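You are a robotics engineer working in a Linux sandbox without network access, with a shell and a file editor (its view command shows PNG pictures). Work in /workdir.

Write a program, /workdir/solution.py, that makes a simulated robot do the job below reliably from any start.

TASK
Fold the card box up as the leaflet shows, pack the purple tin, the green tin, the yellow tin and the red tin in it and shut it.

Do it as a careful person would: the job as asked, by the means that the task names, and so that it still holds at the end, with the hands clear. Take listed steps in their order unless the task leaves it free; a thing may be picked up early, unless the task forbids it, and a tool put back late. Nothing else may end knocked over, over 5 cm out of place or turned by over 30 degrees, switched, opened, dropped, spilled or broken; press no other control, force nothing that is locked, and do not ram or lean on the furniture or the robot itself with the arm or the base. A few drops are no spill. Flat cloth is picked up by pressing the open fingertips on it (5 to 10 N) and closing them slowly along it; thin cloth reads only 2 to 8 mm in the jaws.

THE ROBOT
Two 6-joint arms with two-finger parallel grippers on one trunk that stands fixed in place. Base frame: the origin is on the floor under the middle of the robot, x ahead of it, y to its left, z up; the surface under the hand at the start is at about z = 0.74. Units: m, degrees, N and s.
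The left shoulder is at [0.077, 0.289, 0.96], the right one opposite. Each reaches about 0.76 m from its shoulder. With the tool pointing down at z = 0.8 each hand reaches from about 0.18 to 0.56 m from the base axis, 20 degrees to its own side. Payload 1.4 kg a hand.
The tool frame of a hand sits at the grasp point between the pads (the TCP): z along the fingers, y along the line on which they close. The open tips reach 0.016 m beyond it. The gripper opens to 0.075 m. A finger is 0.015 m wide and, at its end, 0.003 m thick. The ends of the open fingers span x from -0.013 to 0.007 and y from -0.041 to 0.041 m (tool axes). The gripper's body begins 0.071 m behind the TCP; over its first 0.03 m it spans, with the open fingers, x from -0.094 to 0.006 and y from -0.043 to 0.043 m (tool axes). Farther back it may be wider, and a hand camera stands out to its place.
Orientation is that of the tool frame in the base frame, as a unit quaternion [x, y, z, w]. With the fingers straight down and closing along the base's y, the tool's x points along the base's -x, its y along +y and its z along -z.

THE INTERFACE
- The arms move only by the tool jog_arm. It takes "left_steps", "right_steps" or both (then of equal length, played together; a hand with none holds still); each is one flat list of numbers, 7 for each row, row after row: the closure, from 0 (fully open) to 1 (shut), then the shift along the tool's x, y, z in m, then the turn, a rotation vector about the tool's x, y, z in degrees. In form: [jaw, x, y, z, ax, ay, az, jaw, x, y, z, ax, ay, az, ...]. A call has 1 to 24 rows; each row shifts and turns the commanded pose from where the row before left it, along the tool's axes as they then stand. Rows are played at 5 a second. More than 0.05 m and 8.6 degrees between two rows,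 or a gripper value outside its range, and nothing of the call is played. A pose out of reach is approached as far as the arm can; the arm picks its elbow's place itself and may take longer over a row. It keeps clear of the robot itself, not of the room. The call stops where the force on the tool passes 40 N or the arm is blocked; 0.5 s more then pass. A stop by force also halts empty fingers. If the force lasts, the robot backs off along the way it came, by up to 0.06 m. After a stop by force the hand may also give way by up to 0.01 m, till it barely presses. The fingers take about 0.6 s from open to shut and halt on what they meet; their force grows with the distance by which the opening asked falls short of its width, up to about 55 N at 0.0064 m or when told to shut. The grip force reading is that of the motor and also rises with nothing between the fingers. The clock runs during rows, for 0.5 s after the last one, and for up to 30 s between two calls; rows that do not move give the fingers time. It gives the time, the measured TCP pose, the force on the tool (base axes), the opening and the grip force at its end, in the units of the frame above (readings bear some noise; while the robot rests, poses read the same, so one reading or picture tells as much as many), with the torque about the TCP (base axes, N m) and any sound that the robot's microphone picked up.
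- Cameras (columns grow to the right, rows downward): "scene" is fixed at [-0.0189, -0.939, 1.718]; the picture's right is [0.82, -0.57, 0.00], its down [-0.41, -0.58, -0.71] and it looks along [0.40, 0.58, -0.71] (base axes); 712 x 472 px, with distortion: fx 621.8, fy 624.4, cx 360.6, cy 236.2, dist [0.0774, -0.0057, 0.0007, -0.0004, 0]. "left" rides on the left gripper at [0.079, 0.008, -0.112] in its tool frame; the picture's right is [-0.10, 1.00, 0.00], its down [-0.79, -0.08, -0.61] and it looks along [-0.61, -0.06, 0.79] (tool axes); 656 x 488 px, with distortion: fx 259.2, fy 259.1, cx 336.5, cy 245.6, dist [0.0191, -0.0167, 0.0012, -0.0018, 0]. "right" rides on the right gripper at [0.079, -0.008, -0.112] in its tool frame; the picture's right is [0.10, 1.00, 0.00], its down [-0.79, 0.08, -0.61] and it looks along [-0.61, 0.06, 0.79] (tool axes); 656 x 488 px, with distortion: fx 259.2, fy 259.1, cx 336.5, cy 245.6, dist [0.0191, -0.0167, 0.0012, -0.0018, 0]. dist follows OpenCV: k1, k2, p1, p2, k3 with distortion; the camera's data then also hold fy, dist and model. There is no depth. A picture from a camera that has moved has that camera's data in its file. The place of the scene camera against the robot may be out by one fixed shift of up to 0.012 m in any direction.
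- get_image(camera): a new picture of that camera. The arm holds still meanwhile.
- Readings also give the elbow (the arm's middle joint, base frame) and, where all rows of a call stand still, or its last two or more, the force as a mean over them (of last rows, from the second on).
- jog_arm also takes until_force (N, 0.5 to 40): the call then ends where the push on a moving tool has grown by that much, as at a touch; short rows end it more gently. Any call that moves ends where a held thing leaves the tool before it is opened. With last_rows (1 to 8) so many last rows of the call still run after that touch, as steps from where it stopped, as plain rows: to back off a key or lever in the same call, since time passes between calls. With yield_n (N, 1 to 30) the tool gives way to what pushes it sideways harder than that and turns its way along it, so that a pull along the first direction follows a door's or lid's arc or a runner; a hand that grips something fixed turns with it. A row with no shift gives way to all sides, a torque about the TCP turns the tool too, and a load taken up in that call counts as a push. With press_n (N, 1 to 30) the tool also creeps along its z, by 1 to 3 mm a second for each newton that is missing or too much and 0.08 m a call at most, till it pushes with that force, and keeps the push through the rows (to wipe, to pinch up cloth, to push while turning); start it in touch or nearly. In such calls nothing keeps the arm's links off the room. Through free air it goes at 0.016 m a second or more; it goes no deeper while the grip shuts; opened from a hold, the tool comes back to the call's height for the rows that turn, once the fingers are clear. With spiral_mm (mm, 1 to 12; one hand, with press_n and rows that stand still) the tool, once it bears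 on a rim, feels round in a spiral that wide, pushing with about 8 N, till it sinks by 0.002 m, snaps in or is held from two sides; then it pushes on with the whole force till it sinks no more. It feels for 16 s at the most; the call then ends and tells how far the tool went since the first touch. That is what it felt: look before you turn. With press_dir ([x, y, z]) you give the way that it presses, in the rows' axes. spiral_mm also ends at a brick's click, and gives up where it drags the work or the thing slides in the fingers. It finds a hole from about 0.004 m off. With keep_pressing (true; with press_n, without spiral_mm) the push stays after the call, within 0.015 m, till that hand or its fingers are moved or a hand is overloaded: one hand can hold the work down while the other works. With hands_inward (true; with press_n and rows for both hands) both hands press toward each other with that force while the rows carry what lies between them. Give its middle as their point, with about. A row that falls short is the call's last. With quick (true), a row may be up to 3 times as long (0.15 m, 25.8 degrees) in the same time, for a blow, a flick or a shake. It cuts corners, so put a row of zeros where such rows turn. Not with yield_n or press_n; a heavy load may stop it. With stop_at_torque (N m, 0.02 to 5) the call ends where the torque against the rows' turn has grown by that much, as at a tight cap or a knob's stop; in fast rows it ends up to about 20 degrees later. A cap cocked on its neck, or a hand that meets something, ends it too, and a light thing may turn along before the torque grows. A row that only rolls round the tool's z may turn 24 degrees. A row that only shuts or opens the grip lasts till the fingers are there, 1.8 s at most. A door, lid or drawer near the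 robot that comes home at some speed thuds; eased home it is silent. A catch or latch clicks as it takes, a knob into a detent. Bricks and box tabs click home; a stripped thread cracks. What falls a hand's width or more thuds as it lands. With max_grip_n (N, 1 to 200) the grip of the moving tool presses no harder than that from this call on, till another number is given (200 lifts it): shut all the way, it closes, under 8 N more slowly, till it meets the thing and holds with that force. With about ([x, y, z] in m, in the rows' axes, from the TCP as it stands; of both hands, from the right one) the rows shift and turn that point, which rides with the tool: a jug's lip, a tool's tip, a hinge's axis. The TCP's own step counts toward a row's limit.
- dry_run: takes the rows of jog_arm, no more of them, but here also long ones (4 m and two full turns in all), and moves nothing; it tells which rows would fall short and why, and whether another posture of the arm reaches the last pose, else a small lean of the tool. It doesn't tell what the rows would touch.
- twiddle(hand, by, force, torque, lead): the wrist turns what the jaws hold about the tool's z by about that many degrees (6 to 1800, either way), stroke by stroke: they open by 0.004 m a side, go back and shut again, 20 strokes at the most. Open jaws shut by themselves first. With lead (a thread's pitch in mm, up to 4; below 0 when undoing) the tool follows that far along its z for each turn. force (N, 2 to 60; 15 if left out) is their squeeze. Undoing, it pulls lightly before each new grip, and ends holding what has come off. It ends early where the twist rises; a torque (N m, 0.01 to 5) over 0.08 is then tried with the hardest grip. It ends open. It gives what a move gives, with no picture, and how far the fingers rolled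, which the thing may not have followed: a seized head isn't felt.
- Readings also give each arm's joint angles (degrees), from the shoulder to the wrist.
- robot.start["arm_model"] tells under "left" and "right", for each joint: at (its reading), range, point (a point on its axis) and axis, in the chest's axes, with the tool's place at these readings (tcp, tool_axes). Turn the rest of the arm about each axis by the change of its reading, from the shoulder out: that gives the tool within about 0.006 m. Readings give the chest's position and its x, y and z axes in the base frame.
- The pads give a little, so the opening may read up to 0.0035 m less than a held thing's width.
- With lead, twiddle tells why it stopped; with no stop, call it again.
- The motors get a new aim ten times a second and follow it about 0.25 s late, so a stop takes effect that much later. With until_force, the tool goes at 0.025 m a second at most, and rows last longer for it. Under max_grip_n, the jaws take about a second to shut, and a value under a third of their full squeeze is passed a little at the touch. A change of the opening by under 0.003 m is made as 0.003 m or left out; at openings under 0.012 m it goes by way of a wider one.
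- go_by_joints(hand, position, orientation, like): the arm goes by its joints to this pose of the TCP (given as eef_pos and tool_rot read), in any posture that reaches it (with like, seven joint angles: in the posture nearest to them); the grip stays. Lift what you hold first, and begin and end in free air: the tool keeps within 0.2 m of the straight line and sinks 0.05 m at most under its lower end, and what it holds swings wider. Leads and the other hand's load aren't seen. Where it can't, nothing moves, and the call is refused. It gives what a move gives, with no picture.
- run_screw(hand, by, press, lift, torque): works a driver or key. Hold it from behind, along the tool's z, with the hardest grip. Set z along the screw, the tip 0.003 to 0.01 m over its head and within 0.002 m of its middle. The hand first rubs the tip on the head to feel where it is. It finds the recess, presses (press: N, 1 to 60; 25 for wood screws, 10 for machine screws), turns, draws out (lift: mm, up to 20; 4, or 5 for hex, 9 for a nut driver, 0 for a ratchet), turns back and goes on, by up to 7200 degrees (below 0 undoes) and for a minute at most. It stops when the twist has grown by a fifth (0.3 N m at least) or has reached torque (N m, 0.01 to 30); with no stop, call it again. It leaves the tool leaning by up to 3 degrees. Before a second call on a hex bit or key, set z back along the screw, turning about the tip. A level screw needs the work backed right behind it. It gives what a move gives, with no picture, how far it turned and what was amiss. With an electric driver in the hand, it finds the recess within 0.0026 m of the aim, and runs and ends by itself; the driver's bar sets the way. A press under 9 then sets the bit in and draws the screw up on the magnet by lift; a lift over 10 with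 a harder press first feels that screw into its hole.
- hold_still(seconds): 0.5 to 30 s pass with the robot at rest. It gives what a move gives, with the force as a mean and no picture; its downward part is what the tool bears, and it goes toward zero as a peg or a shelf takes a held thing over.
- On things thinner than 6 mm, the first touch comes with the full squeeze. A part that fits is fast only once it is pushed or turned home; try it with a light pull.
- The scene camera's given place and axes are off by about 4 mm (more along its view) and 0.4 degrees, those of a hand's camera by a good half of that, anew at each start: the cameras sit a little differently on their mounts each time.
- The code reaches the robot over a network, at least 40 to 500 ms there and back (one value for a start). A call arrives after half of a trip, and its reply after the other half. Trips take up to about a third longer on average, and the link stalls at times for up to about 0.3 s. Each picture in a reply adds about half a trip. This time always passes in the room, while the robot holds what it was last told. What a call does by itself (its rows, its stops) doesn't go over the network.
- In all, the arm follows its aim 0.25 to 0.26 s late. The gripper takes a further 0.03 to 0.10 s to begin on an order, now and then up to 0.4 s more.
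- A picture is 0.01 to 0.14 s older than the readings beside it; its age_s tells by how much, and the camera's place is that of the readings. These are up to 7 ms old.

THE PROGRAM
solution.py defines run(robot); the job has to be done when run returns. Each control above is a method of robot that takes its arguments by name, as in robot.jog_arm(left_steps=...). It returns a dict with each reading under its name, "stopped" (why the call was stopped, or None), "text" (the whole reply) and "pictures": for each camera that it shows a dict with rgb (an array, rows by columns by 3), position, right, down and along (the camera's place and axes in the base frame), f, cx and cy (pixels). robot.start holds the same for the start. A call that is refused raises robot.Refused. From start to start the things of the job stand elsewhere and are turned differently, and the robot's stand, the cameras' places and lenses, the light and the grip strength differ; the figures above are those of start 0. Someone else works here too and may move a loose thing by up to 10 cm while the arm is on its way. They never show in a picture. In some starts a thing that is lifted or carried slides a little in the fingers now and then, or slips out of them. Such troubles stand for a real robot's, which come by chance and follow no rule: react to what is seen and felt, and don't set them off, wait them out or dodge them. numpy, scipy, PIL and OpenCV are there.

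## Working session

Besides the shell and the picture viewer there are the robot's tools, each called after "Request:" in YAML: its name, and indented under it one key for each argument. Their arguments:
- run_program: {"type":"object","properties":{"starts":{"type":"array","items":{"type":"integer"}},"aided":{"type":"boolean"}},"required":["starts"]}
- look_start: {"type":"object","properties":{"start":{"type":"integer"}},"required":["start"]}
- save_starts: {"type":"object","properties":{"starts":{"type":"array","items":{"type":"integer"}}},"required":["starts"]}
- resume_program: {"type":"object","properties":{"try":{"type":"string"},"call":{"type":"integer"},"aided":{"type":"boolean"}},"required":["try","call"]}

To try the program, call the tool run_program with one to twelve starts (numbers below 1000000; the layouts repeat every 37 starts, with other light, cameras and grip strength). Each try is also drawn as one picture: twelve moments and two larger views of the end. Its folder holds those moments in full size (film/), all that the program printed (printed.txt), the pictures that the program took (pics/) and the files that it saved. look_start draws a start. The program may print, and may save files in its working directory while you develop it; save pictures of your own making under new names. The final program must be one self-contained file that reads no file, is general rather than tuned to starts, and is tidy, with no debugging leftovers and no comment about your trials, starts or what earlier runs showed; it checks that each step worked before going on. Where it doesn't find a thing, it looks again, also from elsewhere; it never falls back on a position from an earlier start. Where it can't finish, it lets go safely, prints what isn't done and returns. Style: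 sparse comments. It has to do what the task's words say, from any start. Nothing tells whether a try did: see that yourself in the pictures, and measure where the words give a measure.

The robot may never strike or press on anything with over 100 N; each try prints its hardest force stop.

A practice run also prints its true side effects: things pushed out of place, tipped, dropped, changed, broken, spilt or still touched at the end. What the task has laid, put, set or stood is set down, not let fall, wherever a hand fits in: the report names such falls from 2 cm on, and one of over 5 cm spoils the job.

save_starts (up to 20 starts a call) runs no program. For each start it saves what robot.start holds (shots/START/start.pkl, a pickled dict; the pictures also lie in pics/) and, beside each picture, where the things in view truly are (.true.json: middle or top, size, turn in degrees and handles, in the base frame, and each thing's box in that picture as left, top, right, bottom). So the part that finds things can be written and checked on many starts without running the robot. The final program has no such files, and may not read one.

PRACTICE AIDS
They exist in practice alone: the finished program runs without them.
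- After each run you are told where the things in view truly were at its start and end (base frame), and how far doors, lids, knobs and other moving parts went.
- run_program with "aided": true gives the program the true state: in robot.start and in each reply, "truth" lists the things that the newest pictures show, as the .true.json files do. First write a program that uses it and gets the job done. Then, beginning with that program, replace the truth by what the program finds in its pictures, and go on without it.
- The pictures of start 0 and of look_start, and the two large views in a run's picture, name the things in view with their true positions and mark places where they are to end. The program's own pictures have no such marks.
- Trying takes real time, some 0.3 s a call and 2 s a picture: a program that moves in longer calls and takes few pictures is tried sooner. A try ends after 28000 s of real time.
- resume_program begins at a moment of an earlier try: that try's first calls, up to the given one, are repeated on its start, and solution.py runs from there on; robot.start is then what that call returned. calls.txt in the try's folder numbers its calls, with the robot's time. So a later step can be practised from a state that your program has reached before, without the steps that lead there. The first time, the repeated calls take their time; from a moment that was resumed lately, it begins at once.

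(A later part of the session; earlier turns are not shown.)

```bash
cd /workdir; cat src/g_job.py src/x_dev.py; cat tmp/r.py; cat tools/lg.sh tools/mk.sh
```

```text
SPRING, STARTED = 0.58, 19.0
HANDIEST = shift(395, 30, TABLE) @ rz(-3)
SPOTS = dict(zip(HUES, [(-37, -36), (37, -36), (-37, 27), (37, 27)]))
LATCHED = dict(front=90.0, top=93.0, inner=87.0)


def unhandy(poses, wanted=HANDIEST):
    off = poses[..., :2, 3] - wanted[:2, 3]
    return norm([off[..., 0] / 200, off[..., 1] / 300, (yaw_of(poses) - yaw_of(wanted)) / 60], axis=0)


def any_angle(name, most=110):
    return {name: np.arange(0, most, 1.5)}


class Job(Hands):
    """The steps in their order; each is looked at afterward and done again where needed."""

    def until(self, what, done, act, check, tries=4):
        self.doing = what
        for _ in range(tries):
            if done():
                return
            print('==', what)  #d
            try:
                self.arrange(act)
                list(act())
            except Trouble as trouble:
                print(f'{what}: {trouble}')
                self.withdraw()
            check()
            self.checkpoint(what)  #d
        if not done():
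            raise Trouble('it did not work out')

    def prospect(self, act, box):
        """How well the act could be done if the box lay so."""
        real, self.box, self.merits = self.box, box, []
        self.quiet = True  #d
        try:
            next(act())
            return min(self.merits)
        except Unreachable:
            return -np.inf
        finally:
            self.box = real
            self.quiet = False  #d

    def free_places(self):
        """Poses to which the box can slide without meeting anything, the handiest first."""
        x, y, yaw = (a[:, 0] for a in grid(np.arange(300, 480, 10), np.arange(-260, 100, 12), np.arange(-20, 21, 5)))
        poses = shift(x, y, TABLE) @ rz(yaw)
        order = np.argsort(unhandy(poses))
        poses = poses[order[self.on_table(apply(poses[order], np.c_[PANELS['base'].outline, [0] * 4]), -12).all(-1)]]
        rim = rim_points(panel_poses(self.box, self.box.pose))[0][::2]
        solids = [(self.fixtures['leaflet'], 22)] + [(tin_solid(place), 14) for colour, place in self.tins.items() if not self.packed(colour)]
        start = apply(self.box.pose, rim)
        for solid, margin in solids:
            need = min(margin, distance(solid, start).min() - 2)
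            for share in (1, 0.7, 0.4):
                poses = poses[distance(solid, start + share * (apply(poses, rim) - start)).min(-1) > (margin if share == 1 else need)]
        return poses

    def arrange(self, act):
        """Slides the box if the act would go much better elsewhere."""
        walls = [name for name in ('near side', 'far side') if self.box.angles[name] > 60] + ['front'] * (self.box.angles['top'] > 75)
        here = self.prospect(act, self.box)
        if here > 0.1 or not walls:
            return
        poses, best, slide = self.free_places(), here + 0.3 - unhandy(self.box.pose), None
        for _ in range(14):
            if len(poses) == 0 or best > 0.5 - unhandy(poses[0]):
                break
            pose, poses = poses[0], poses[unhandy(poses, poses[0]) > 0.13]
            value = min(self.prospect(act, Box(pose, self.box.angles)), 0.5) - unhandy(pose)
            if value > best:
                slides = {partial(self.carry, hand, wall, pose) for hand in HANDS for wall in walls}
                merits = {option: self.prospect(option, self.box) for option in slides}
                if max(merits.values()) > 0:
                    best, slide = value, max(merits, key=merits.get)
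        print('  arrange %.2f -> %.2f' % (here, best), slide and (*slide.args[:2], slide.args[2][:2, 3], round(yaw_of(slide.args[2]))))  #d
        if slide:
            list(slide())
            self.inspect()

    def flap(self, name, most, least):
        def act():
            if self.box.angles[name] < 8:
                yield from self.pry(name, LENGTHS[name], family(name) + (PANELS[name].parent,), [-25, 0, 25])
                self.box.angles[name] = STARTED
            else:
                yield from self.sweep(name, most)
                self.box.angles[name] = SPRING * (most - 10)

        self.until('fold the ' + name, lambda: self.box.angles[name] >= least, act, lambda: self.inspect(any_angle(name)), 6)

    def sides(self):
        """The easier one comes first, since the box can be slid by it."""
        def ease(name):
            return self.box.angles[name] + self.prospect(partial(self.sweep, name, 160), self.box.but({name: STARTED}))

        for name in sorted(('near side', 'far side'), key=ease, reverse=True):
            self.flap(name, 160, 78)

    def ear(self, name):
        mosts = [152, 158, 162, 162, 162]

        def act():
            yield from self.fold_ear(name, mosts[0])
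            self.box.angles[name] = 88
            del mosts[0]

        self.until('fold the ' + name, lambda: self.box.angles[name] >= 76, act, lambda: self.inspect(any_angle(name, 125)))

    def front(self):
        rests = np.transpose([(0, 0, 0), (0, 5, 7), (8, 8, 14), (45, 10, 15), (52, 15, 45), (52, 35, 68), (70, 45, 70)])
        states = {name: np.r_[np.interp(np.arange(0, 6, 0.1), range(7), row), LATCHED[name]] for name, row in zip(ROLL, rests)}

        def act():
            if sum(self.box.angles[name] for name in LATCHED) < 5:
                yield from self.pry('top', 60, ROLL, [-47, -15, 0, 15, 47])
                self.box.angles.update(top=6, inner=6)
            else:
                yield from self.roll_front()
                self.box.angles.update(LATCHED)

        self.until('fold the front wall', lambda: self.box.angles['top'] > 75, act, lambda: self.inspect(states), 6)

    def back(self):
        def act():
            yield from self.fold_back()
            self.box.angles['back'] = 29

        self.until('fold the back wall', lambda: self.box.angles['back'] > 17, act, lambda: self.inspect(any_angle('back', 70)))

    def flat(self):
        def act():
            yield from self.press_flat()
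            self.box.angles['back'] = 3

        self.until('lay the lid flat', lambda: self.box.angles['back'] < 10, act, lambda: self.inspect(any_angle('back', 70)))

    def packed(self, colour):
        return colour in self.tins and abs(apply(inv(self.box.pose), self.tins[colour])[:2]).max() < 60

    def tin(self, colour):
        done = partial(self.packed, colour)
        self.until(f'pack the {colour} tin', done, lambda: self.pack(colour, *SPOTS[colour]), lambda: done() or self.find_tin(colour), 5)

    def lid(self):
        back, lid = (a[:, 0] for a in grid(np.arange(8, 90, 4), np.arange(0, 96, 4.5)))

        def act():
            yield from self.shut()
            self.box.angles.update(back=88, lid=94, tuck=85)

        self.until('shut the lid', lambda: self.box.angles['back'] + self.box.angles['lid'] > 174, act, lambda: self.inspect(dict(back=back, lid=lid)))

    def steps(self):
        ends = ('near ', 'far ')
        return ([self.sides] + [partial(self.ear, end + 'front ear') for end in ends]
                + [self.front] + [partial(self.ear, end + 'back ear') for end in ends] + [self.back, self.flat]
                + [partial(self.flap, end + 'wing', 174, 88) for end in ends] + [partial(self.flap, 'tuck', 112, 52), self.back]
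                + [partial(self.tin, colour) for colour in HUES] + [self.lid])


import pickle, os, time, builtins
def print(*a, **k):
    if os.path.basename(os.getcwd()) in ('workdir', 'tools'): return builtins.print(*a, **k)
    with open('log.txt', 'a') as f: builtins.print(*a, **k, file=f)
    if a and not str(a[0]).startswith((' ', '==', 'gauge', 'box')): builtins.print(*[str(x)[:150] for x in a], **k)
NAMES = {'card box ' + k: v for k, v in {'front wall': 'front', 'wall top': 'top', 'inner wall': 'inner', 'back wall': 'back', 'lid': 'lid', 'tuck flap': 'tuck'}.items()}
for _a, _b in (('right', 'near'), ('left', 'far')):
    for _c, _d in (('side', 'side'), ('front ear', 'front ear'), ('back ear', 'back ear'), ('lid wing', 'wing')):
        NAMES[f'card box {_a} {_c}'] = f'{_b} {_d}'
def _short(k): return ''.join(w[0] for w in k.split()) if ' ' in k else k
def _note(g, reply):
    if not hasattr(g, 'ta'): g.ta = {}; g.tbox = None; g.ttins = {}; g.shown = {}; g.ttilt = 0
    truth = reply.get('truth') or []; g.fresh = set()
    for t in truth:
        n = t['name']
        if 'now' in t:
            k = NAMES.get(n, 'tuck' if 'flap' in n else n); g.ta[k] = t['now']; g.fresh.add(k)
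        elif n.endswith(' tin'): g.ttins[n[:-4]] = np.array(t['centre']) * 1000 - [0, 0, 10]
        elif n == 'card box':
            c = np.array(t['centre']) * 1000; yaw = (t['yaw']) % 360 - 180; num = den = 0
            for u in truth:
                k = NAMES.get(u['name'])
                if k in PANELS and PANELS[k].parent == 'base' and 'pivot' in u:
                    m = PANELS[k].hinge; d = np.array(u['pivot'][:2]) * 1000 - c[:2]
                    num += m[0] * d[1] - m[1] * d[0]; den += m[0] * d[0] + m[1] * d[1]
            if den > 10000 and t['tilt'] < 3: yaw = (atan(num, den) + yaw) / 2
            g.tbox = shift(c[0], c[1], TABLE) @ rz(yaw); g.ttilt = t['tilt']; g.fresh.add('box')
_call = Rig.call
def _call2(g, name, **a):
    g.calls = getattr(g, 'calls', 0) + 1; r = _call(g, name, **a)
    if name == 'get_image': _note(g, r)
    return r
Rig.call = _call2
def _where(g, B):
    if g.tbox is None: return ''
    D = inv(B) @ getattr(g, 'gauge', np.eye(4)) @ g.tbox
    return 'd(%.0f %.0f %.1f)%s ' % (D[0, 3], D[1, 3], yaw_of(D), ('' if 'box' in g.fresh else '~') + (' t%s' % g.ttilt if g.ttilt else ''))
def _state(g, cam):
    if not getattr(g, 'aided', False): return ''
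    g.call('get_image', camera=cam)
    return _where(g, g.box.pose) + ' '.join('%s=%.0f' % (_short(k), v) for k, v in g.ta.items() if k in g.fresh and abs(v - g.box.angles.get(k, 0)) > 2.5)
Rig.state = _state
def _planned(g, what, score, cost, text):
    if not getattr(g, 'quiet', 0): print('  plan', what, '%.2f cost %.2f' % (score, cost), text)
Rig.planned = _planned
def _trace(g, hand, k, step, lag):
    if norm(lag) > 7 or norm(g.arms[hand].force) > 18: print('   lag', hand, k, (g.box.pose[:3, :3].T @ lag).round(), (g.box.pose[:3, :3].T @ g.arms[hand].force).round())
Rig.trace = _trace
def _record(g, kind, hand, view, fit, scans=None):
    d = dict(kind=kind, hand=hand, lens={k: v for k, v in view.lens.items() if k != 'rgb'}, jpg=cv2.imencode('.png', view.lens['rgb'])[1], pose=view.pose, top=view.top,
             free=np.packbits(np.isfinite(view.free)), box=(g.box.pose, dict(g.box.angles)), scans=scans, ta=dict(g.ta), fresh=set(g.fresh), tbox=g.tbox, gauge=getattr(g, 'gauge', np.eye(4)), ttins=dict(g.ttins), tip=apply(g.arms[hand].pose, TIP))
    if kind == 'tin':
        d['tin'] = fit; print('  tin', fit[0], '%.2f' % fit[2], (fit[1][:2, 3] - apply(d['gauge'], g.ttins[fit[0]])[:2]).round(1) if fit[0] in g.ttins else '')
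    elif fit is None: print('  ' + kind, hand, 'no fit')
    else:
        names = [n for a in scans or () for n in a]; e = view.pose @ inv(fit.camera) @ fit.box.pose @ inv(g.box.pose); tip = d['tip'] - [0, 0, 25]
        ang = ' '.join('%s=%.0f%s' % (_short(k), v, '/%.0f%s' % (g.ta[k], '' if k in g.fresh else '~') if k in g.ta else '') for k, v in fit.box.angles.items() if k in names or abs(v - g.box.angles[k]) > 4 or (k in g.fresh and abs(v - g.ta[k]) > 3))
        print('  ' + kind, '#%d' % g.calls, hand, '%d/%d' % (fit.matched.sum(), fit.seen.sum()), *['%d/%d' % (fit.matched[moved_by(a)].sum(), fit.seen[moved_by(a)].sum()) for a in scans or ()], 'fix', (apply(e, tip) - tip).round(1), _where(g, fit.box.pose) + ang)
    pickle.dump(d, open('see_%04d.pkl' % g.calls, 'wb'))
Rig.record = _record
def _checkpoint(g, name):
    d = {k: v for k, v in g.__dict__.items() if k not in ('robot', 'sightings')}
    d.update(arms={h: a.__dict__ for h, a in g.arms.items()}, box=g.box.__dict__, fixtures={k: tuple(v) for k, v in g.fixtures.items()})
    pickle.dump(d, open('at_%d.pkl' % g.calls, 'wb')); print('  checkpoint', g.calls, 'cpu %.0f' % time.process_time())
Rig.checkpoint = _checkpoint
def restore(robot, run, call, cls=None):
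    d = pickle.load(open('/workdir/runs/%s/at_%d.pkl' % (run, call), 'rb')); cls = cls or Job
    g = cls.__new__(cls); g.__dict__.update(d); g.robot = robot; g.sightings = []
    for h in HANDS:
        a = Arm.__new__(Arm); a.__dict__.update(d['arms'][h]); g.arms[h] = a
    g.box = Box(**d['box']); g.fixtures = {k: Solid(*v) for k, v in d['fixtures'].items()} | FIXTURES
    g.aided = 'truth' in robot.start
    return g
def begin(robot):
    g = Job(robot); _note(g, robot.start); g.aided = 'truth' in robot.start; g.next = 0
    g.find_blank(); g.survey(); g.look_around()
    if g.aided:
        g.gauge = g.box.pose @ inv(g.tbox)
        print('gauge', untwist(inv(g.tbox) @ g.box.pose).round(1), {k: (v - apply(g.gauge, g.ttins[k]))[:2].round().tolist() for k, v in g.tins.items() if k in g.ttins})
    print('box', g.box.pose[:2, 3].round(), '%.0f' % yaw_of(g.box.pose), 'top', g.top.round().tolist()); g.checkpoint('cal')
    return g
def why(g, hand, poses, width, force=None, point=TIP, box=None, touch=(), top=1):
    arm = g.arms[hand]; q, slack = arm.solve(poses); pushed = q if force is None else arm.loaded(q, force, point)
    parts = {'j%d' % (j + 1): np.minimum(np.minimum(q, pushed) - LOWEST, HIGHEST - np.maximum(q, pushed))[..., j] / 8 for j in range(6)}
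    parts['reach'] = np.minimum(slack, np.minimum(q, pushed)[..., 2] - FORE_BEND - 12) / 10
    c = arm.balls(q, np.broadcast_to(width, slack.shape)); need = np.minimum(0.2 * FROM_TIP, 20)
    for name, solid in (g.fixtures | {n: tin_solid(p) for n, p in g.tins.items()} | (box or g.box).solids()).items():
        gap = distance(solid, c) - RADII
        parts[name] = (np.where(ON_FINGER, np.inf, gap / need) if name in touch else np.where(FROM_TIP > 15, gap / need, np.inf) if name == 'table' else gap / (need + 4)).min(-1)
    parts['trunk'] = (distance(BOARD, balls(hand, pushed, np.broadcast_to(width, slack.shape))) - RADII - 7).min(-1) / 12
    tot = np.min([v.min(-1) for v in parts.values()], 0)
    for i in np.argsort(-tot)[:top]:
        print('  why', hand, ' '.join('%s[%d]=%.2f' % (k, v[i].argmin(), v[i].min()) for k, v in sorted(parts.items(), key=lambda kv: kv[1][i].min())[:3]))
_rate = Rig.rate
def _rate2(g, hand, poses, width, **k):
    s = _rate(g, hand, poses, width, **k)
    if s.max() < getattr(g, 'explain', -9) and len(s) > 4 and not getattr(g, 'quiet', 0): why(g, hand, poses, width, **k)
    return s
Rig.rate = _rate2
def carry_on(g, last=99):
    try:
        for k, step in list(enumerate(g.steps()))[g.next:last]:
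            g.next = k; step()
    except Trouble as t:
        print('NOT DONE', g.doing, t); g.withdraw()
    except Exception:
        import traceback; print('CRASH'); [print(l) for l in traceback.format_exc().splitlines()[-9:] if l.strip(' ~^')]
def run(robot):
    g = begin(robot); carry_on(g)
#!/bin/bash
# tools/lg.sh RUN [from-pattern] [lines]
grep -v "^  cal \|^  seek\|^  edge\|checkpoint\|^  land" /workdir/runs/$1/log.txt | sed -n "/${2:-.}/,\$p" | head -${3:-60} | sed 's/  */ /g; s/\[ /[/g; s/\. / /g; s/\.\]/]/g' | cut -c1-${4:-150}
#!/bin/bash
cd /workdir; cat src/[a-w]_*.py src/x_dev.py "$@" > solution.py; python3 -m py_compile solution.py
```

```bash
cd /workdir; cat src/c_see.py
```

```text
def within(outline, points):
    corners = np.array(outline, float)
    out = (np.roll(corners, -1, 0) - corners)[:, ::-1] * [1, -1]
    return (points[..., :2] @ out.T < (corners * out).sum(1)).all(-1)


def rims():
    """Points along each panel's outline, the way out of the panel at them, and whether the card is cut there or creased."""
    rows = []
    for index, (name, panel) in enumerate(PANELS.items()):
        corners = np.array(panel.outline, float)
        joined = [other.outline for key, other in PANELS.items() if other.parent == name or key == panel.parent]
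        for a, b in zip(corners, np.roll(corners, -1, 0)):
            count, out = int(norm(b - a) / 8), (b - a)[::-1] * [1, -1] / norm(b - a)
            for point in a + np.outer(np.arange(count) + 0.5, b - a) / max(count, 1):
                tab = name == 'inner' and out[1] > 0.9 and 31 < abs(point[0]) < 64
                rows.append((index, *point + [0, 2.8 * tab], CARD / 2, *out, 0, not any(within(other, point + 2 * out) for other in joined)))
    rows = np.array(rows)
    return rows[:, 0].astype(int), rows[:, 1:4], rows[:, 4:7], rows[:, 7] > 0


OWNER, RIM, OUTWARD, CUT = rims()
# Of each rim point, in the picture: the edge of the broad face, the way out, the cut's width, and what lies behind it.
Outline = namedtuple('Outline', 'pixels normals cut seen on_table')
Fit = namedtuple('Fit', 'box camera covariance seen matched')


def moved_by(names):
    return np.isin(list(PANELS), family(*names))[OWNER]


def unit(v):
    return v / (norm(v, axis=-1, keepdims=True) + 1e-9)


def panel_poses(box, camera):
    return inv(camera)[..., None, :, :] @ np.stack(np.broadcast_arrays(*map(box.panel, PANELS)), -3)


def rim_points(panels):
    """In the camera's frame: the rim points, the way out, and the normal of the inner face."""
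    x, y, z, origin = np.moveaxis(panels[..., OWNER, :3, :], -1, 0)
    return origin + x * RIM[:, :1] + y * RIM[:, 1:2] + z * RIM[:, 2:], x * OUTWARD[:, :1] + y * OUTWARD[:, 1:2], z


def first_hit(panels, ends):
    """How far along the ray to each rim point another panel comes, and which."""
    shares = []
    for index, (T, panel) in enumerate(zip(np.moveaxis(inv(panels), -3, 0), PANELS.values())):
        eye, rays = T[..., None, :3, 3], ends @ np.swapaxes(T[..., :3, :3], -1, -2)
        share = (CARD / 2 - eye[..., 2]) / (rays[..., 2] + 1e-9)
        inside = within(panel.outline, eye + share[..., None] * rays)
        shares.append(np.where(inside & (share > 0) & (OWNER != index), share, np.inf))
    return np.min(shares, 0), np.argmin(shares, 0)


class View:
    """What a camera sees from a pose, past the balls that stand for the arms."""

    def __init__(self, lens, pose, centres, top=None):
        self.lens, self.pose, self.top = lens, pose, top
        rows, columns = lens['rgb'].shape[:2]
        u, v = np.meshgrid((np.arange(2, columns, 4) - lens['cx']) / lens['f'], (np.arange(2, rows, 4) - lens['cy']) / lens['f'])
        centres = apply(inv(pose), centres)
        ratio = np.resize(RADII + np.where(abs(RADII - 13) < 2, 10, 3.5), len(centres)) / norm(centres, axis=1)
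        hidden = unit(np.dstack([u, v, np.ones_like(u)])) @ unit(centres[ratio < 0.9]).T > np.sqrt(1 - ratio[ratio < 0.9] ** 2)
        self.free = np.where(cv2.resize(hidden.any(-1).astype(np.uint8), (columns, rows)), np.nan, 1).astype(np.float32)

    @cached_property
    def logs(self):
        return np.log(cv2.GaussianBlur(self.lens['rgb'].astype(np.float32), (0, 0), 0.7) + 8) * self.free[..., None]

    @cached_property
    def warmth(self):
        """Tells card from table in any light."""
        return self.logs[..., 0] - self.logs[..., 2]

    @cached_property
    def light(self):
        return self.logs.mean(-1)

    def project(self, points):
        x, y = np.moveaxis(points[..., :2] / np.maximum(points[..., 2:], 1), -1, 0)
        k1, k2, p1, p2, k3 = self.lens['dist']
        r2 = np.minimum(x * x + y * y, 3.0)
        gain = 1 + r2 * (k1 + r2 * (k2 + r2 * k3))
        u, v = x * gain + 2 * p1 * x * y + p2 * (r2 + 2 * x * x), y * gain + p1 * (r2 + 2 * y * y) + 2 * p2 * x * y
        return np.stack([self.lens['f'] * u + self.lens['cx'], self.lens['fy'] * v + self.lens['cy']], -1)

    def outline(self, box, camera):
        panels = panel_poses(box, camera)
        points, out, up = rim_points(panels)
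        inner = (points * up).sum(-1) < 0
        near = np.where(inner[..., None], up, -up) * CARD / 2
        pixels = self.project(points + near)
        normals = unit(self.project(points + near + np.cross(up, out)) - pixels)[..., ::-1] * [1, -1]
        normals *= np.sign(((self.project(points + near + out) - pixels) * normals).sum(-1, keepdims=True))
        cut = np.maximum(((self.project(points - near) - pixels) * normals).sum(-1), 0)
        depth = norm(points, axis=-1)
        covered = first_hit(panels, points + near - out)[0] < 1
        share, behind = first_hit(panels, points + 3 * out)
        alike = abs((np.take_along_axis(panels[..., :3, 2], behind[..., None], -2) * up).sum(-1)) > 0.9
        merged = ((share - 1) * depth < 6) & (alike | inner | ((share - 1) * depth < -6))
        seen = ~covered & ~merged & (points[..., 2] > 40) & np.isfinite(read(self.free, pixels))
        on_table = np.isinf(share)
        if self.top is not None:
            rays = (points + 5 * out) @ camera[:3, :3].T
            spots = camera[:2, 3] + rays[..., :2] * (TABLE - camera[2, 3]) / np.minimum(rays[..., 2:], -1e-3)
            on_table &= ((spots > self.top[0]) & (spots < self.top[1])).all(-1)
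        return Outline(pixels, normals, cut, seen, on_table)

    def strength(self, outline, offsets):
        """How much the picture looks like the card's edge, at these offsets across the outline. Not a number where hidden."""
        pixels, normals, cut, _, on_table = (part[outline.seen] for part in outline)
        along_edge = normals[:, None, None, ::-1] * [1, -1] * np.array([-4.5, -1.5, 1.5, 4.5])[:, None]

        def band(image, *distances, gather=np.mean):
            spots = [pixels[:, None] + normals[:, None] * (offsets + np.reshape(d, (-1, 1)))[..., None] for d in distances]
            return np.mean([gather(read(image, spot[:, :, None] + along_edge), -1) for spot in spots], 0)

        def step(at):
            change = abs(band(self.light, at - 1.5, at - 0.5) - band(self.light, at + 0.5, at + 1.5))
            return change ** 2 / (change ** 2 + 0.12 ** 2) * 0.8 + 0.2 * np.tanh(2 * change)

        inside, outside = band(self.warmth, -3, -1), band(self.warmth, cut + 1, cut + 3)
        beside = np.minimum(band(self.light, -2), band(self.light, cut + 2) + 0.3 * on_table[:, None])
        dark = np.clip((beside - band(self.light, 0.35 * cut, 0.65 * cut, gather=np.min) - 0.04) / 0.35, -0.3, 1.2)
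        share = np.clip(cut * np.broadcast_to(CUT, outline.seen.shape)[outline.seen] / 2 - 0.4, 0, 0.75)[:, None]
        shade = (1 - share) * (step(0) + step(cut)) / 2 + share * dark
        return np.where(on_table[:, None], 0.4 * shade + 0.6 * np.clip((inside - outside) / 0.55, -0.5, 1), 0.8 * shade)


def read(image, pixels):
    flat = np.resize(pixels.astype(np.float32), (pixels.size // 2048 + 1, 1024, 2))
    values = cv2.remap(image, flat, None, cv2.INTER_LINEAR, borderValue=(np.nan,) * 4)
    return values.reshape(-1, *image.shape[2:])[:pixels.size // 2].reshape(pixels.shape[:-1] + image.shape[2:])


def varied(box, camera, names, z):
    """The box and the camera with changes: of the camera's pose, of the box's place, of the named angles."""
    turned = Rotation.from_rotvec(z[..., 3:6], degrees=True).as_matrix()
    error = shift(*z.T[:3])
    error[..., :3, :3] = turned
    pose = box.pose @ shift(z[..., 6], z[..., 7]) @ rz(z[..., 8])
    return Box(pose, box.angles | {name: box.angles[name] + z[..., 9 + i] for i, name in enumerate(names)}), camera @ error


def slopes(view, box, camera, names, z, outline):
    """How far each point of the outline moves across it with each change."""
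    points = rim_points(panel_poses(*varied(box, camera, names, z + 0.01 * np.eye(len(z) + 1, len(z)))))[0]
    pixels = view.project(points[:, outline.seen])
    return ((pixels[:-1] - pixels[-1]) * outline.normals[outline.seen]).sum(-1).T / 0.01


def sound(fit, least, points=slice(None)):
    return fit is not None and fit.matched[points].sum() >= max(least, 0.5 * fit.seen[points].sum())


def fit_box(view, box, spreads, doubts, without=()):
    """Draws the model's outline to the edges in the picture. Spreads are those of the camera's pose and the box's place."""
    names = list(doubts)
    spread = np.r_[spreads, list(doubts.values())] + 1e-3
    z, used = np.zeros(len(spread)), ~moved_by(without)
    for scale in (1, 0.6, 0.35, 0.2, 0.1, 0.04, 0, 0):
        outline = view.outline(*varied(box, view.pose, names, z))
        outline = outline._replace(seen=outline.seen & used)
        if outline.seen.sum() < 12:
            return None
        J = slopes(view, box, view.pose, names, z, outline)
        doubt = np.minimum(np.hypot(scale * norm(J * spread, axis=1), 1.2), 20)
        offsets = np.linspace(-2, 2, 33) * doubt[:, None]
        strength = view.strength(outline, offsets)
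        hidden = np.isnan(strength[:, 16])
        best = np.argmax(np.nan_to_num(strength) * np.exp(-(offsets / doubt[:, None]) ** 2 / 8), 1)[:, None]
        found, strength = (np.take_along_axis(a, best, 1)[:, 0] for a in (offsets, np.nan_to_num(strength)))
        change = np.zeros(len(z))
        for _ in range(4):
            miss = (found - J @ change) / doubt
            weight = np.clip(strength - 0.15, 0, 1) / (1 + miss ** 2) ** 2 / doubt ** 2 * ~hidden
            H = J.T @ (J * weight[:, None]) + np.diag(spread ** -2)
            change = np.linalg.solve(H, J.T @ (weight * found) - z / spread ** 2)
        z += change
    covariance = inv(H)
    seen, matched = np.zeros((2, len(RIM)), bool)
    seen[outline.seen], matched[outline.seen] = ~hidden, (strength > 0.3) & (abs(miss) < 1.2)
    return Fit(*varied(box, view.pose, names, z), covariance, seen, matched)


def scan(view, box, camera, angles, without):
    """Of rows of angles for some creases, those that the picture bears out best."""
    outline = view.outline(box.but(angles), camera)
    outline = outline._replace(seen=outline.seen & ~moved_by(without))
    strength = view.strength(outline, np.array([[-1.2, 0, 1.2]])).max(1)
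    evidence = np.zeros(outline.seen.shape)
    evidence[outline.seen] = np.nan_to_num(strength - np.where(outline.on_table[outline.seen], 0.35, 0.22))
    best = np.argmax(evidence @ np.where(CUT, 1, 0.3))
    return {name: row[best] for name, row in angles.items()}


# A shape to look for: points on its outline, the way out at them, and a tone that is higher inside than outside.
Shape = namedtuple('Shape', 'points outward tone')
# Each tin's hue, how far it may be off, and the least saturation.
HUES = {'purple': (46, 38, 0.12), 'green': (237, 32, 0.12), 'yellow': (283, 19, 0.35), 'red': (351, 24, 0.25)}


def straight(a, b, outward, count):
    return np.linspace(a, b, count), np.tile(outward, (count, 1))


def box_shape(box, view):
    points, outward, _ = rim_points(panel_poses(box, box.pose))
    panels, V = panel_poses(box, view.pose), inv(view.pose) @ box.pose
    on_rim = np.isinf(first_hit(panels, apply(V, points + 4 * outward))[0]) & (first_hit(panels, apply(V, points - outward))[0] > 1)
    return Shape(points[on_rim][::2], outward[on_rim][::2], lambda logs: (logs[..., 0] - logs[..., 2]) / 0.45)


def leaflet_shape():
    edges = [straight([0, -205, 0], [0, 205, 0], [0, 0, -1], 40)] + [straight([0, 210 * s, 10], [0, 210 * s, 120], [0, s, 0], 12) for s in (-1, 1)]
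    return Shape(*(apply(ry(LEAFLET_LEAN), np.vstack(part)) for part in zip(*edges)), lambda logs: logs.mean(-1) / 0.5)


def edge_shape(half):
    return Shape(*straight([0, -half, 0], [0, half, 0], [1, 0, 0], 40), lambda logs: (logs[..., 2] - logs[..., 0]) / 0.6)


def tin_shape(colour):
    def tone(logs):
        hue, leeway, least = HUES[colour]
        red, blue = logs[..., 0] - logs[..., 1] - 0.04, logs[..., 2] - logs[..., 1] + 0.07
        off = abs((atan(blue, red) - hue + 180) % 360 - 180)
        likeness = np.clip(np.minimum((leeway - off) / 7, (np.hypot(red, blue) - least) / 0.15), 0, 1)
        return cv2.morphologyEx(np.nan_to_num(likeness), cv2.MORPH_CLOSE, np.ones((5, 5), np.uint8)) + 0 * likeness

    around = np.arange(0, 360, 15)
    outward = np.c_[cos(around), sin(around), 0 * around]
    return Shape(TIN_RADIUS * outward + [0, 0, TIN_HEIGHT - 3], outward, tone)


def locate(views, shape, guess, spans, steps=(10, 3)):
    """Searches so far along x and y and in turn from a guess, in ever finer steps. Gives the best pose and its score."""
    tones = [shape.tone(view.logs) for view in views]
    for step in steps:
        sizes = np.array([step, step, step / 3])
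        x, y, turned = (a[:, 0] for a in grid(*(np.arange(-n, n + 1) * size for n, size in zip(np.ceil(spans / sizes), sizes))))
        poses, scores = shift(x, y) @ guess @ rz(turned), []
        for view, tone in zip(views, tones):
            parts = np.array_split(inv(view.pose) @ poses, 1 + len(poses) * len(shape.points) // 100000)
            pairs = ([read(tone, view.project(apply(part, shape.points + d * shape.outward))) for d in (-step, step)] for part in parts)
            scores.append(np.concatenate([np.nansum(np.clip(a - b, -0.3, 1) - 0.3, 1) for a, b in pairs]))
        scores = norm(np.maximum(scores, 0), axis=0) + 0.01 * np.sum(scores, 0)
        guess, spans = poses[np.argmax(scores)], np.minimum(spans, 1.5 * sizes)
    return guess, scores.max() / len(shape.points)
```

```bash
cd /workdir; cat src/e_eyes.py
```

```text
# The way, in the tool's axes, in which the camera has a clear view past the fingers.
GAZE = np.array([-0.235, 0, 0.972])
RAW_CAMERA, CAMERA, PLACE = [10] * 3 + [2.5] * 3, [2] * 3 + [0.5] * 3, [5, 5, 2]
Sighting = namedtuple('Sighting', 'hand q box weight place lens')


class Lookout(Rig):
    """Finds the things, calibrates the arms on the flat blank and keeps track of the box."""

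    def __init__(self, robot):
        super().__init__(robot)
        self.sightings, self.places, self.top = [], [], None

    def view(self, hand, q=None, lens=None):
        arm, other = self.arms[hand], self.arms[OTHER[hand]]
        q = arm.links if q is None else q
        return View(lens or arm.lens, arm.camera(q), np.vstack([arm.balls(q, arm.width), other.balls(other.links, other.width)]), self.top)

    def picture(self, hand):
        return self.view(hand, lens=self.call('get_image', camera=hand)['pictures'][hand])

    def sights(self, hand, targets, distances):
        """Joint angles in easy reach at which the hand's camera has one of the targets in plain view."""
        arm = self.arms[hand]
        index, roll, tilt, toward, far = (a[:, 0] for a in grid(range(len(targets)), range(-180, 180, 30), [12, 30, 45], range(0, 360, 45), distances))
        poses = placed(shift(*np.array(targets)[index].T) @ ori(roll, tilt, toward), arm.mount[:3, 3] + far[:, None] * GAZE)
        score = self.rate(hand, poses[:, None], GAPE)
        return arm.solve(poses[(score > 0.9) & (apply(poses, TIP)[:, 2] > TABLE + 45)])[0]

    def find_blank(self):
        guess = shift(390, -100, TABLE)
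        for attempt in range(4):
            views = {hand: self.picture(hand) for hand in HANDS}
            places = [locate([view], box_shape(Box(guess), view), guess, (200, 260, 45), (15, 5))[0] for view in views.values()]
            fits = [fit_box(view, Box(place), RAW_CAMERA + [0] * 3, {}) for view, place in zip(views.values(), places)]
            best = np.argmax([fit.matched.sum() * sound(fit, 1) if fit else 0 for fit in fits])
            if sound(fits[best], 85):
                self.box, self.places = Box(places[best]), [places[best]]
                for hand in (HANDS[best], HANDS[1 - best]):
                    self.calibrate(hand, views[hand].lens)
                return
            for hand, arm in self.arms.items():
                self.move(hand, shift(z=20) @ arm.goal @ rz(20 * (-1) ** attempt * (attempt + 1) * SIDE[hand]))
        raise Trouble('found no flat box')

    def survey(self):
        """Looks at the blank in postures as unlike as may be."""
        x, y = self.box.pose[:2, 3]
        self.fixtures.update(leaflet=leaflet_solid(shift(x + 130, y, TABLE)), wall=wall_solid(min(y - 350, -450)))
        for hand in ('right', 'left'):
            arm, taken = self.arms[hand], len(self.sightings)
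            targets = apply(self.box.pose, [(0, y + 70 * SIDE[hand], 0) for y in (-70, 30)])
            options = self.sights(hand, targets, [230, 310])
            tried, scale = [arm.q], np.array([2, 2, 2, 1, 1, 0.6])
            while len(self.sightings) < taken + 7 and len(tried) < 12 and len(options):
                i = np.argmax(cdist(options * scale, tried * scale).min(1))
                q, options = options[i], np.delete(options, i, 0)
                view = self.view(hand, q)
                if view.outline(self.box, view.pose).seen.sum() > 90:
                    tried.append(q)
                    self.go(hand, arm.true(q))
                    self.calibrate(hand, self.picture(hand).lens)
            if len(self.sightings) < taken + 4:
                raise Trouble(f'the {hand} camera lost the flat box')

    def look_around(self):
        """Finds the leaflet, the table's edges and the tins."""
        x, y = self.box.pose[:2, 3]
        views = [View(s.lens, self.arms[s.hand].camera(s.q), self.arms[s.hand].balls(s.q, GAPE)) for s in self.sightings]
        for hand in HANDS:
            self.park(hand)
        scene = self.call('get_image', camera='scene')['pictures']['scene']
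        wide = views + [View(scene, camera_pose(scene), np.vstack([arm.balls(arm.q, arm.width) for arm in self.arms.values()]))]
        foot = self.seek('leaflet', wide, leaflet_shape(), shift(x + 200, y, TABLE), (120, 180, 12), (10, 3))
        # The table reaches at least as far as the blank.
        blank = apply(self.box.pose, RIM)
        edges = []
        for heading, least in ((180, x - 130), (-90, blank[:, 1].min() + 20), (90, blank[:, 1].max() + 40)):
            axis = heading % 180 // 90
            guess = shift(*((least, y) if axis == 0 else (x, least)), TABLE) @ rz(heading) @ shift(80)
            pose, score = locate(wide, edge_shape(150 if axis else 280), guess, (130 * (1 - axis), 130 * axis, 0))
            print('  edge', heading, pose[:2, 3].round(), '%.2f' % score)  #d
            edges.append(pose[axis, 3] if score > 0.15 else least)
        self.top = np.array([edges[:2], (foot[0, 3], edges[2])])
        self.fixtures.update(leaflet=leaflet_solid(foot), wall=wall_solid(edges[1] - 20))
        views += self.glance(np.array([foot[0, 3] - 130, edges[2] - 70, TABLE]))
        for colour in HUES:
            self.find_tin(colour, views)

    def calibrate(self, hand, lens):
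        arm = self.arms[hand]
        view = self.view(hand, lens=lens)
        fit = fit_box(view, self.box, RAW_CAMERA + [0] * 3, {})
        if not sound(fit, 70):
            place = locate([view], box_shape(self.box, view), self.box.pose, (130, 130, 30))[0]
            fit = fit_box(view, Box(place), RAW_CAMERA + [0] * 3, {})
            if not sound(fit, 70):
                return
            if norm((place - self.box.pose)[:2, 3]) > 25:
                self.box = Box(place)
                self.places.append(place)
        weight = np.linalg.cholesky(inv(fit.covariance[:6, :6] + np.diag([1.0] * 3 + [0.17 ** 2] * 3))).T
        self.sightings.append(Sighting(hand, arm.q.copy(), inv(fit.camera) @ fit.box.pose, weight, len(self.places) - 1, lens))

        def unpack(z):
            return dict(zip(HANDS, z[:36].reshape(2, 18))), np.array(self.places) @ shift(z[36::3], z[37::3]) @ rz(z[38::3])

        def residual(z):
            cal, places = unpack(z)
            misses = [s.weight @ untwist(s.box @ inv(places[s.place]) @ self.arms[s.hand].camera(s.q, cal[s.hand])) for s in self.sightings]
            return np.concatenate([z[:36] / np.tile(CAL_SPREAD, 2)] + misses)

        guess = np.concatenate([self.arms[h].cal for h in HANDS] + [np.zeros(3 * len(self.places))])
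        z = least_squares(residual, guess, loss='soft_l1', f_scale=2.0, x_scale=np.r_[CAL_SPREAD, CAL_SPREAD, [5, 5, 1] * len(self.places)], max_nfev=8).x
        print('  cal', hand, fit.matched.sum(), fit.seen.sum(), untwist(inv(view.pose) @ fit.camera).round(1), 'rms %.2f' % residual(z)[36:].std())  #d
        cal, places = unpack(z)
        self.box.pose, self.places = places[-1], list(places)
        for arm in self.arms.values():
            arm.cal = cal[arm.hand]

    def glance(self, target):
        """A picture of a place from as steep above as may be, if there is one to be had."""
        hand = 'left' if target[1] > -80 else 'right'
        arm, options = self.arms[hand], self.sights(hand, [target], [260, 330])
        if len(options) == 0:
            return []
        steepness = -unit(target - arm.camera(options)[:, :3, 3])[:, 2]
        self.go(hand, arm.true(options[np.argmax(steepness - norm(options - arm.q, axis=1) / 1000)]), GAPE)
        return [self.picture(hand)]

    def seek(self, what, views, shape, guess, spans, steps=(10, 3)):
        """Finds a thing in the pictures at hand, or else in new ones from elsewhere."""
        views = list(views)
        for attempt in range(5):
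            pose, score = locate(views, shape, guess, spans, steps) if views else (guess, 0)
            print('  seek', what, pose[:2, 3].round(), '%.2f' % score)  #d
            if score > 0.15 or attempt == 4:
                break
            views += self.glance(guess[:3, 3] + np.r_[spans[:2], 0] * [(0, 0.7, 0), (-0.3, 0, 0), (0, -0.6, 0), (0.4, 0.6, 0)][attempt])
        if score <= 0.15:
            raise Trouble('found no ' + what)
        return pose

    def find_tin(self, colour, views=()):
        self.tins.pop(colour, None)
        spans = np.r_[(self.top[1] - self.top[0]) / 2 + [30, 60], 0]
        self.tins[colour] = self.seek(colour + ' tin', views, tin_shape(colour), shift(*self.top.mean(0) + [30, 0], TABLE), spans, (7, 3))[:3, 3]

    def on_table(self, points, margin):
        return ((points[..., :2] > self.top[0] + margin) & (points[..., :2] < self.top[1] + [99, -margin])).all(-1)

    def doubts(self, loose=()):
        return {name: 6 if name in loose else 2.5 for name, angle in self.box.angles.items() if angle or name in loose}

    def accept(self, fit):
        self.box = Box(fit.box.pose, {name: max(float(angle), 0) for name, angle in fit.box.angles.items()})

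    def look(self, hand):
        """Looks at the box from where the hand is about to work. Gives the move that sets planned poses right."""
        view = self.picture(hand)
        fit = fit_box(view, self.box, CAMERA + PLACE, self.doubts())
        self.record('look', hand, view, fit)  #d
        if not sound(fit, 15):
            if fit and fit.matched.sum() < 0.3 * fit.seen.sum() > 12:
                raise Trouble('the box is not where it was')
            return np.eye(4)
        error = view.pose @ inv(fit.camera) @ fit.box.pose @ inv(self.box.pose)
        tip = apply(self.arms[hand].pose, TIP) - [0, 0, 25]
        self.box.pose = fit.box.pose
        return placed(shift(*apply(error, tip)) @ rz(yaw_of(error)), tip)

    def vantage(self, names, tried):
        """The hand and posture from which these creases and the box's place would be measured best."""
        wanted = moved_by(names) if names else moved_by(['base'])
        target = rim_points(panel_poses(self.box, np.eye(4)))[0][wanted].mean(0)
        target += 0.25 * (self.box.pose[:3, 3] - target)
        doubts, rated = self.doubts(names) | {name: 30 for name in names}, []
        spread = np.r_[CAMERA, PLACE, list(doubts.values())]
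        for hand, arm in self.arms.items():
            options = self.sights(hand, [target], [210, 280])
            for q in np.random.default_rng(len(tried)).permutation(options)[:22]:
                view = self.view(hand, q)
                outline = view.outline(self.box, view.pose)
                J = slopes(view, self.box, view.pose, list(doubts), np.zeros(len(spread)), outline)
                weight = np.where(outline.on_table, 0.3, np.where(CUT & (outline.cut > 1.5), 0.2, 0.02))[outline.seen]
                left = np.sqrt(np.diag(inv(J.T @ (J * weight[:, None]) + np.diag(spread ** -2.0))))
                cost = sum(left[9 + list(doubts).index(name)] for name in names) / max(len(names), 1) + left[6:9].sum() / 3
                cost += 20 / (1 + np.sum(outline.seen & wanted & CUT)) + 200 / (1 + outline.seen.sum()) + norm(q - arm.q) / 250
                rated.append((cost + 5 * sum(norm(view.pose[:3, 3] - eye) < 100 for eye in tried), hand, q))
        if not rated:
            raise Trouble('found no place to look from')
        return min(rated, key=lambda option: option[0])[1:]

    def inspect(self, *scans):
        """Measures the box's place and some creases. Each scan gives rows of angles that these might have."""
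        names, tried = [name for angles in scans for name in angles], []
        for _ in range(4):
            hand, q = self.vantage(names, tried)
            self.go(hand, self.arms[hand].true(q))
            view = self.picture(hand)
            tried.append(view.pose[:3, 3])
            fit = self.measure(view, scans)
            self.record('inspect', hand, view, fit, scans)  #d
            if sound(fit, 30) and all(sound(fit, 6, moved_by(angles)) for angles in scans):
                return self.accept(fit)
        raise Trouble('could not make out the box')

    def measure(self, view, scans):
        names = [name for angles in scans for name in angles]
        steady = {name: doubt for name, doubt in self.doubts().items() if name not in names}
        fit = fit_box(view, self.box, CAMERA + PLACE, steady, names)
        if not sound(fit, 20):
            place = locate([view], box_shape(self.box, view), self.box.pose, (130, 130, 30))[0]
            fit = fit_box(view, Box(place, self.box.angles), CAMERA + PLACE, steady, names)
            if not sound(fit, 20):
                return None
        box = fit.box
        for i, angles in enumerate(scans):
            box = box.but(scan(view, box, fit.camera, angles, [name for later in scans[i + 1:] for name in later]))
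        return fit_box(view, box, CAMERA + PLACE, self.doubts(names))
```

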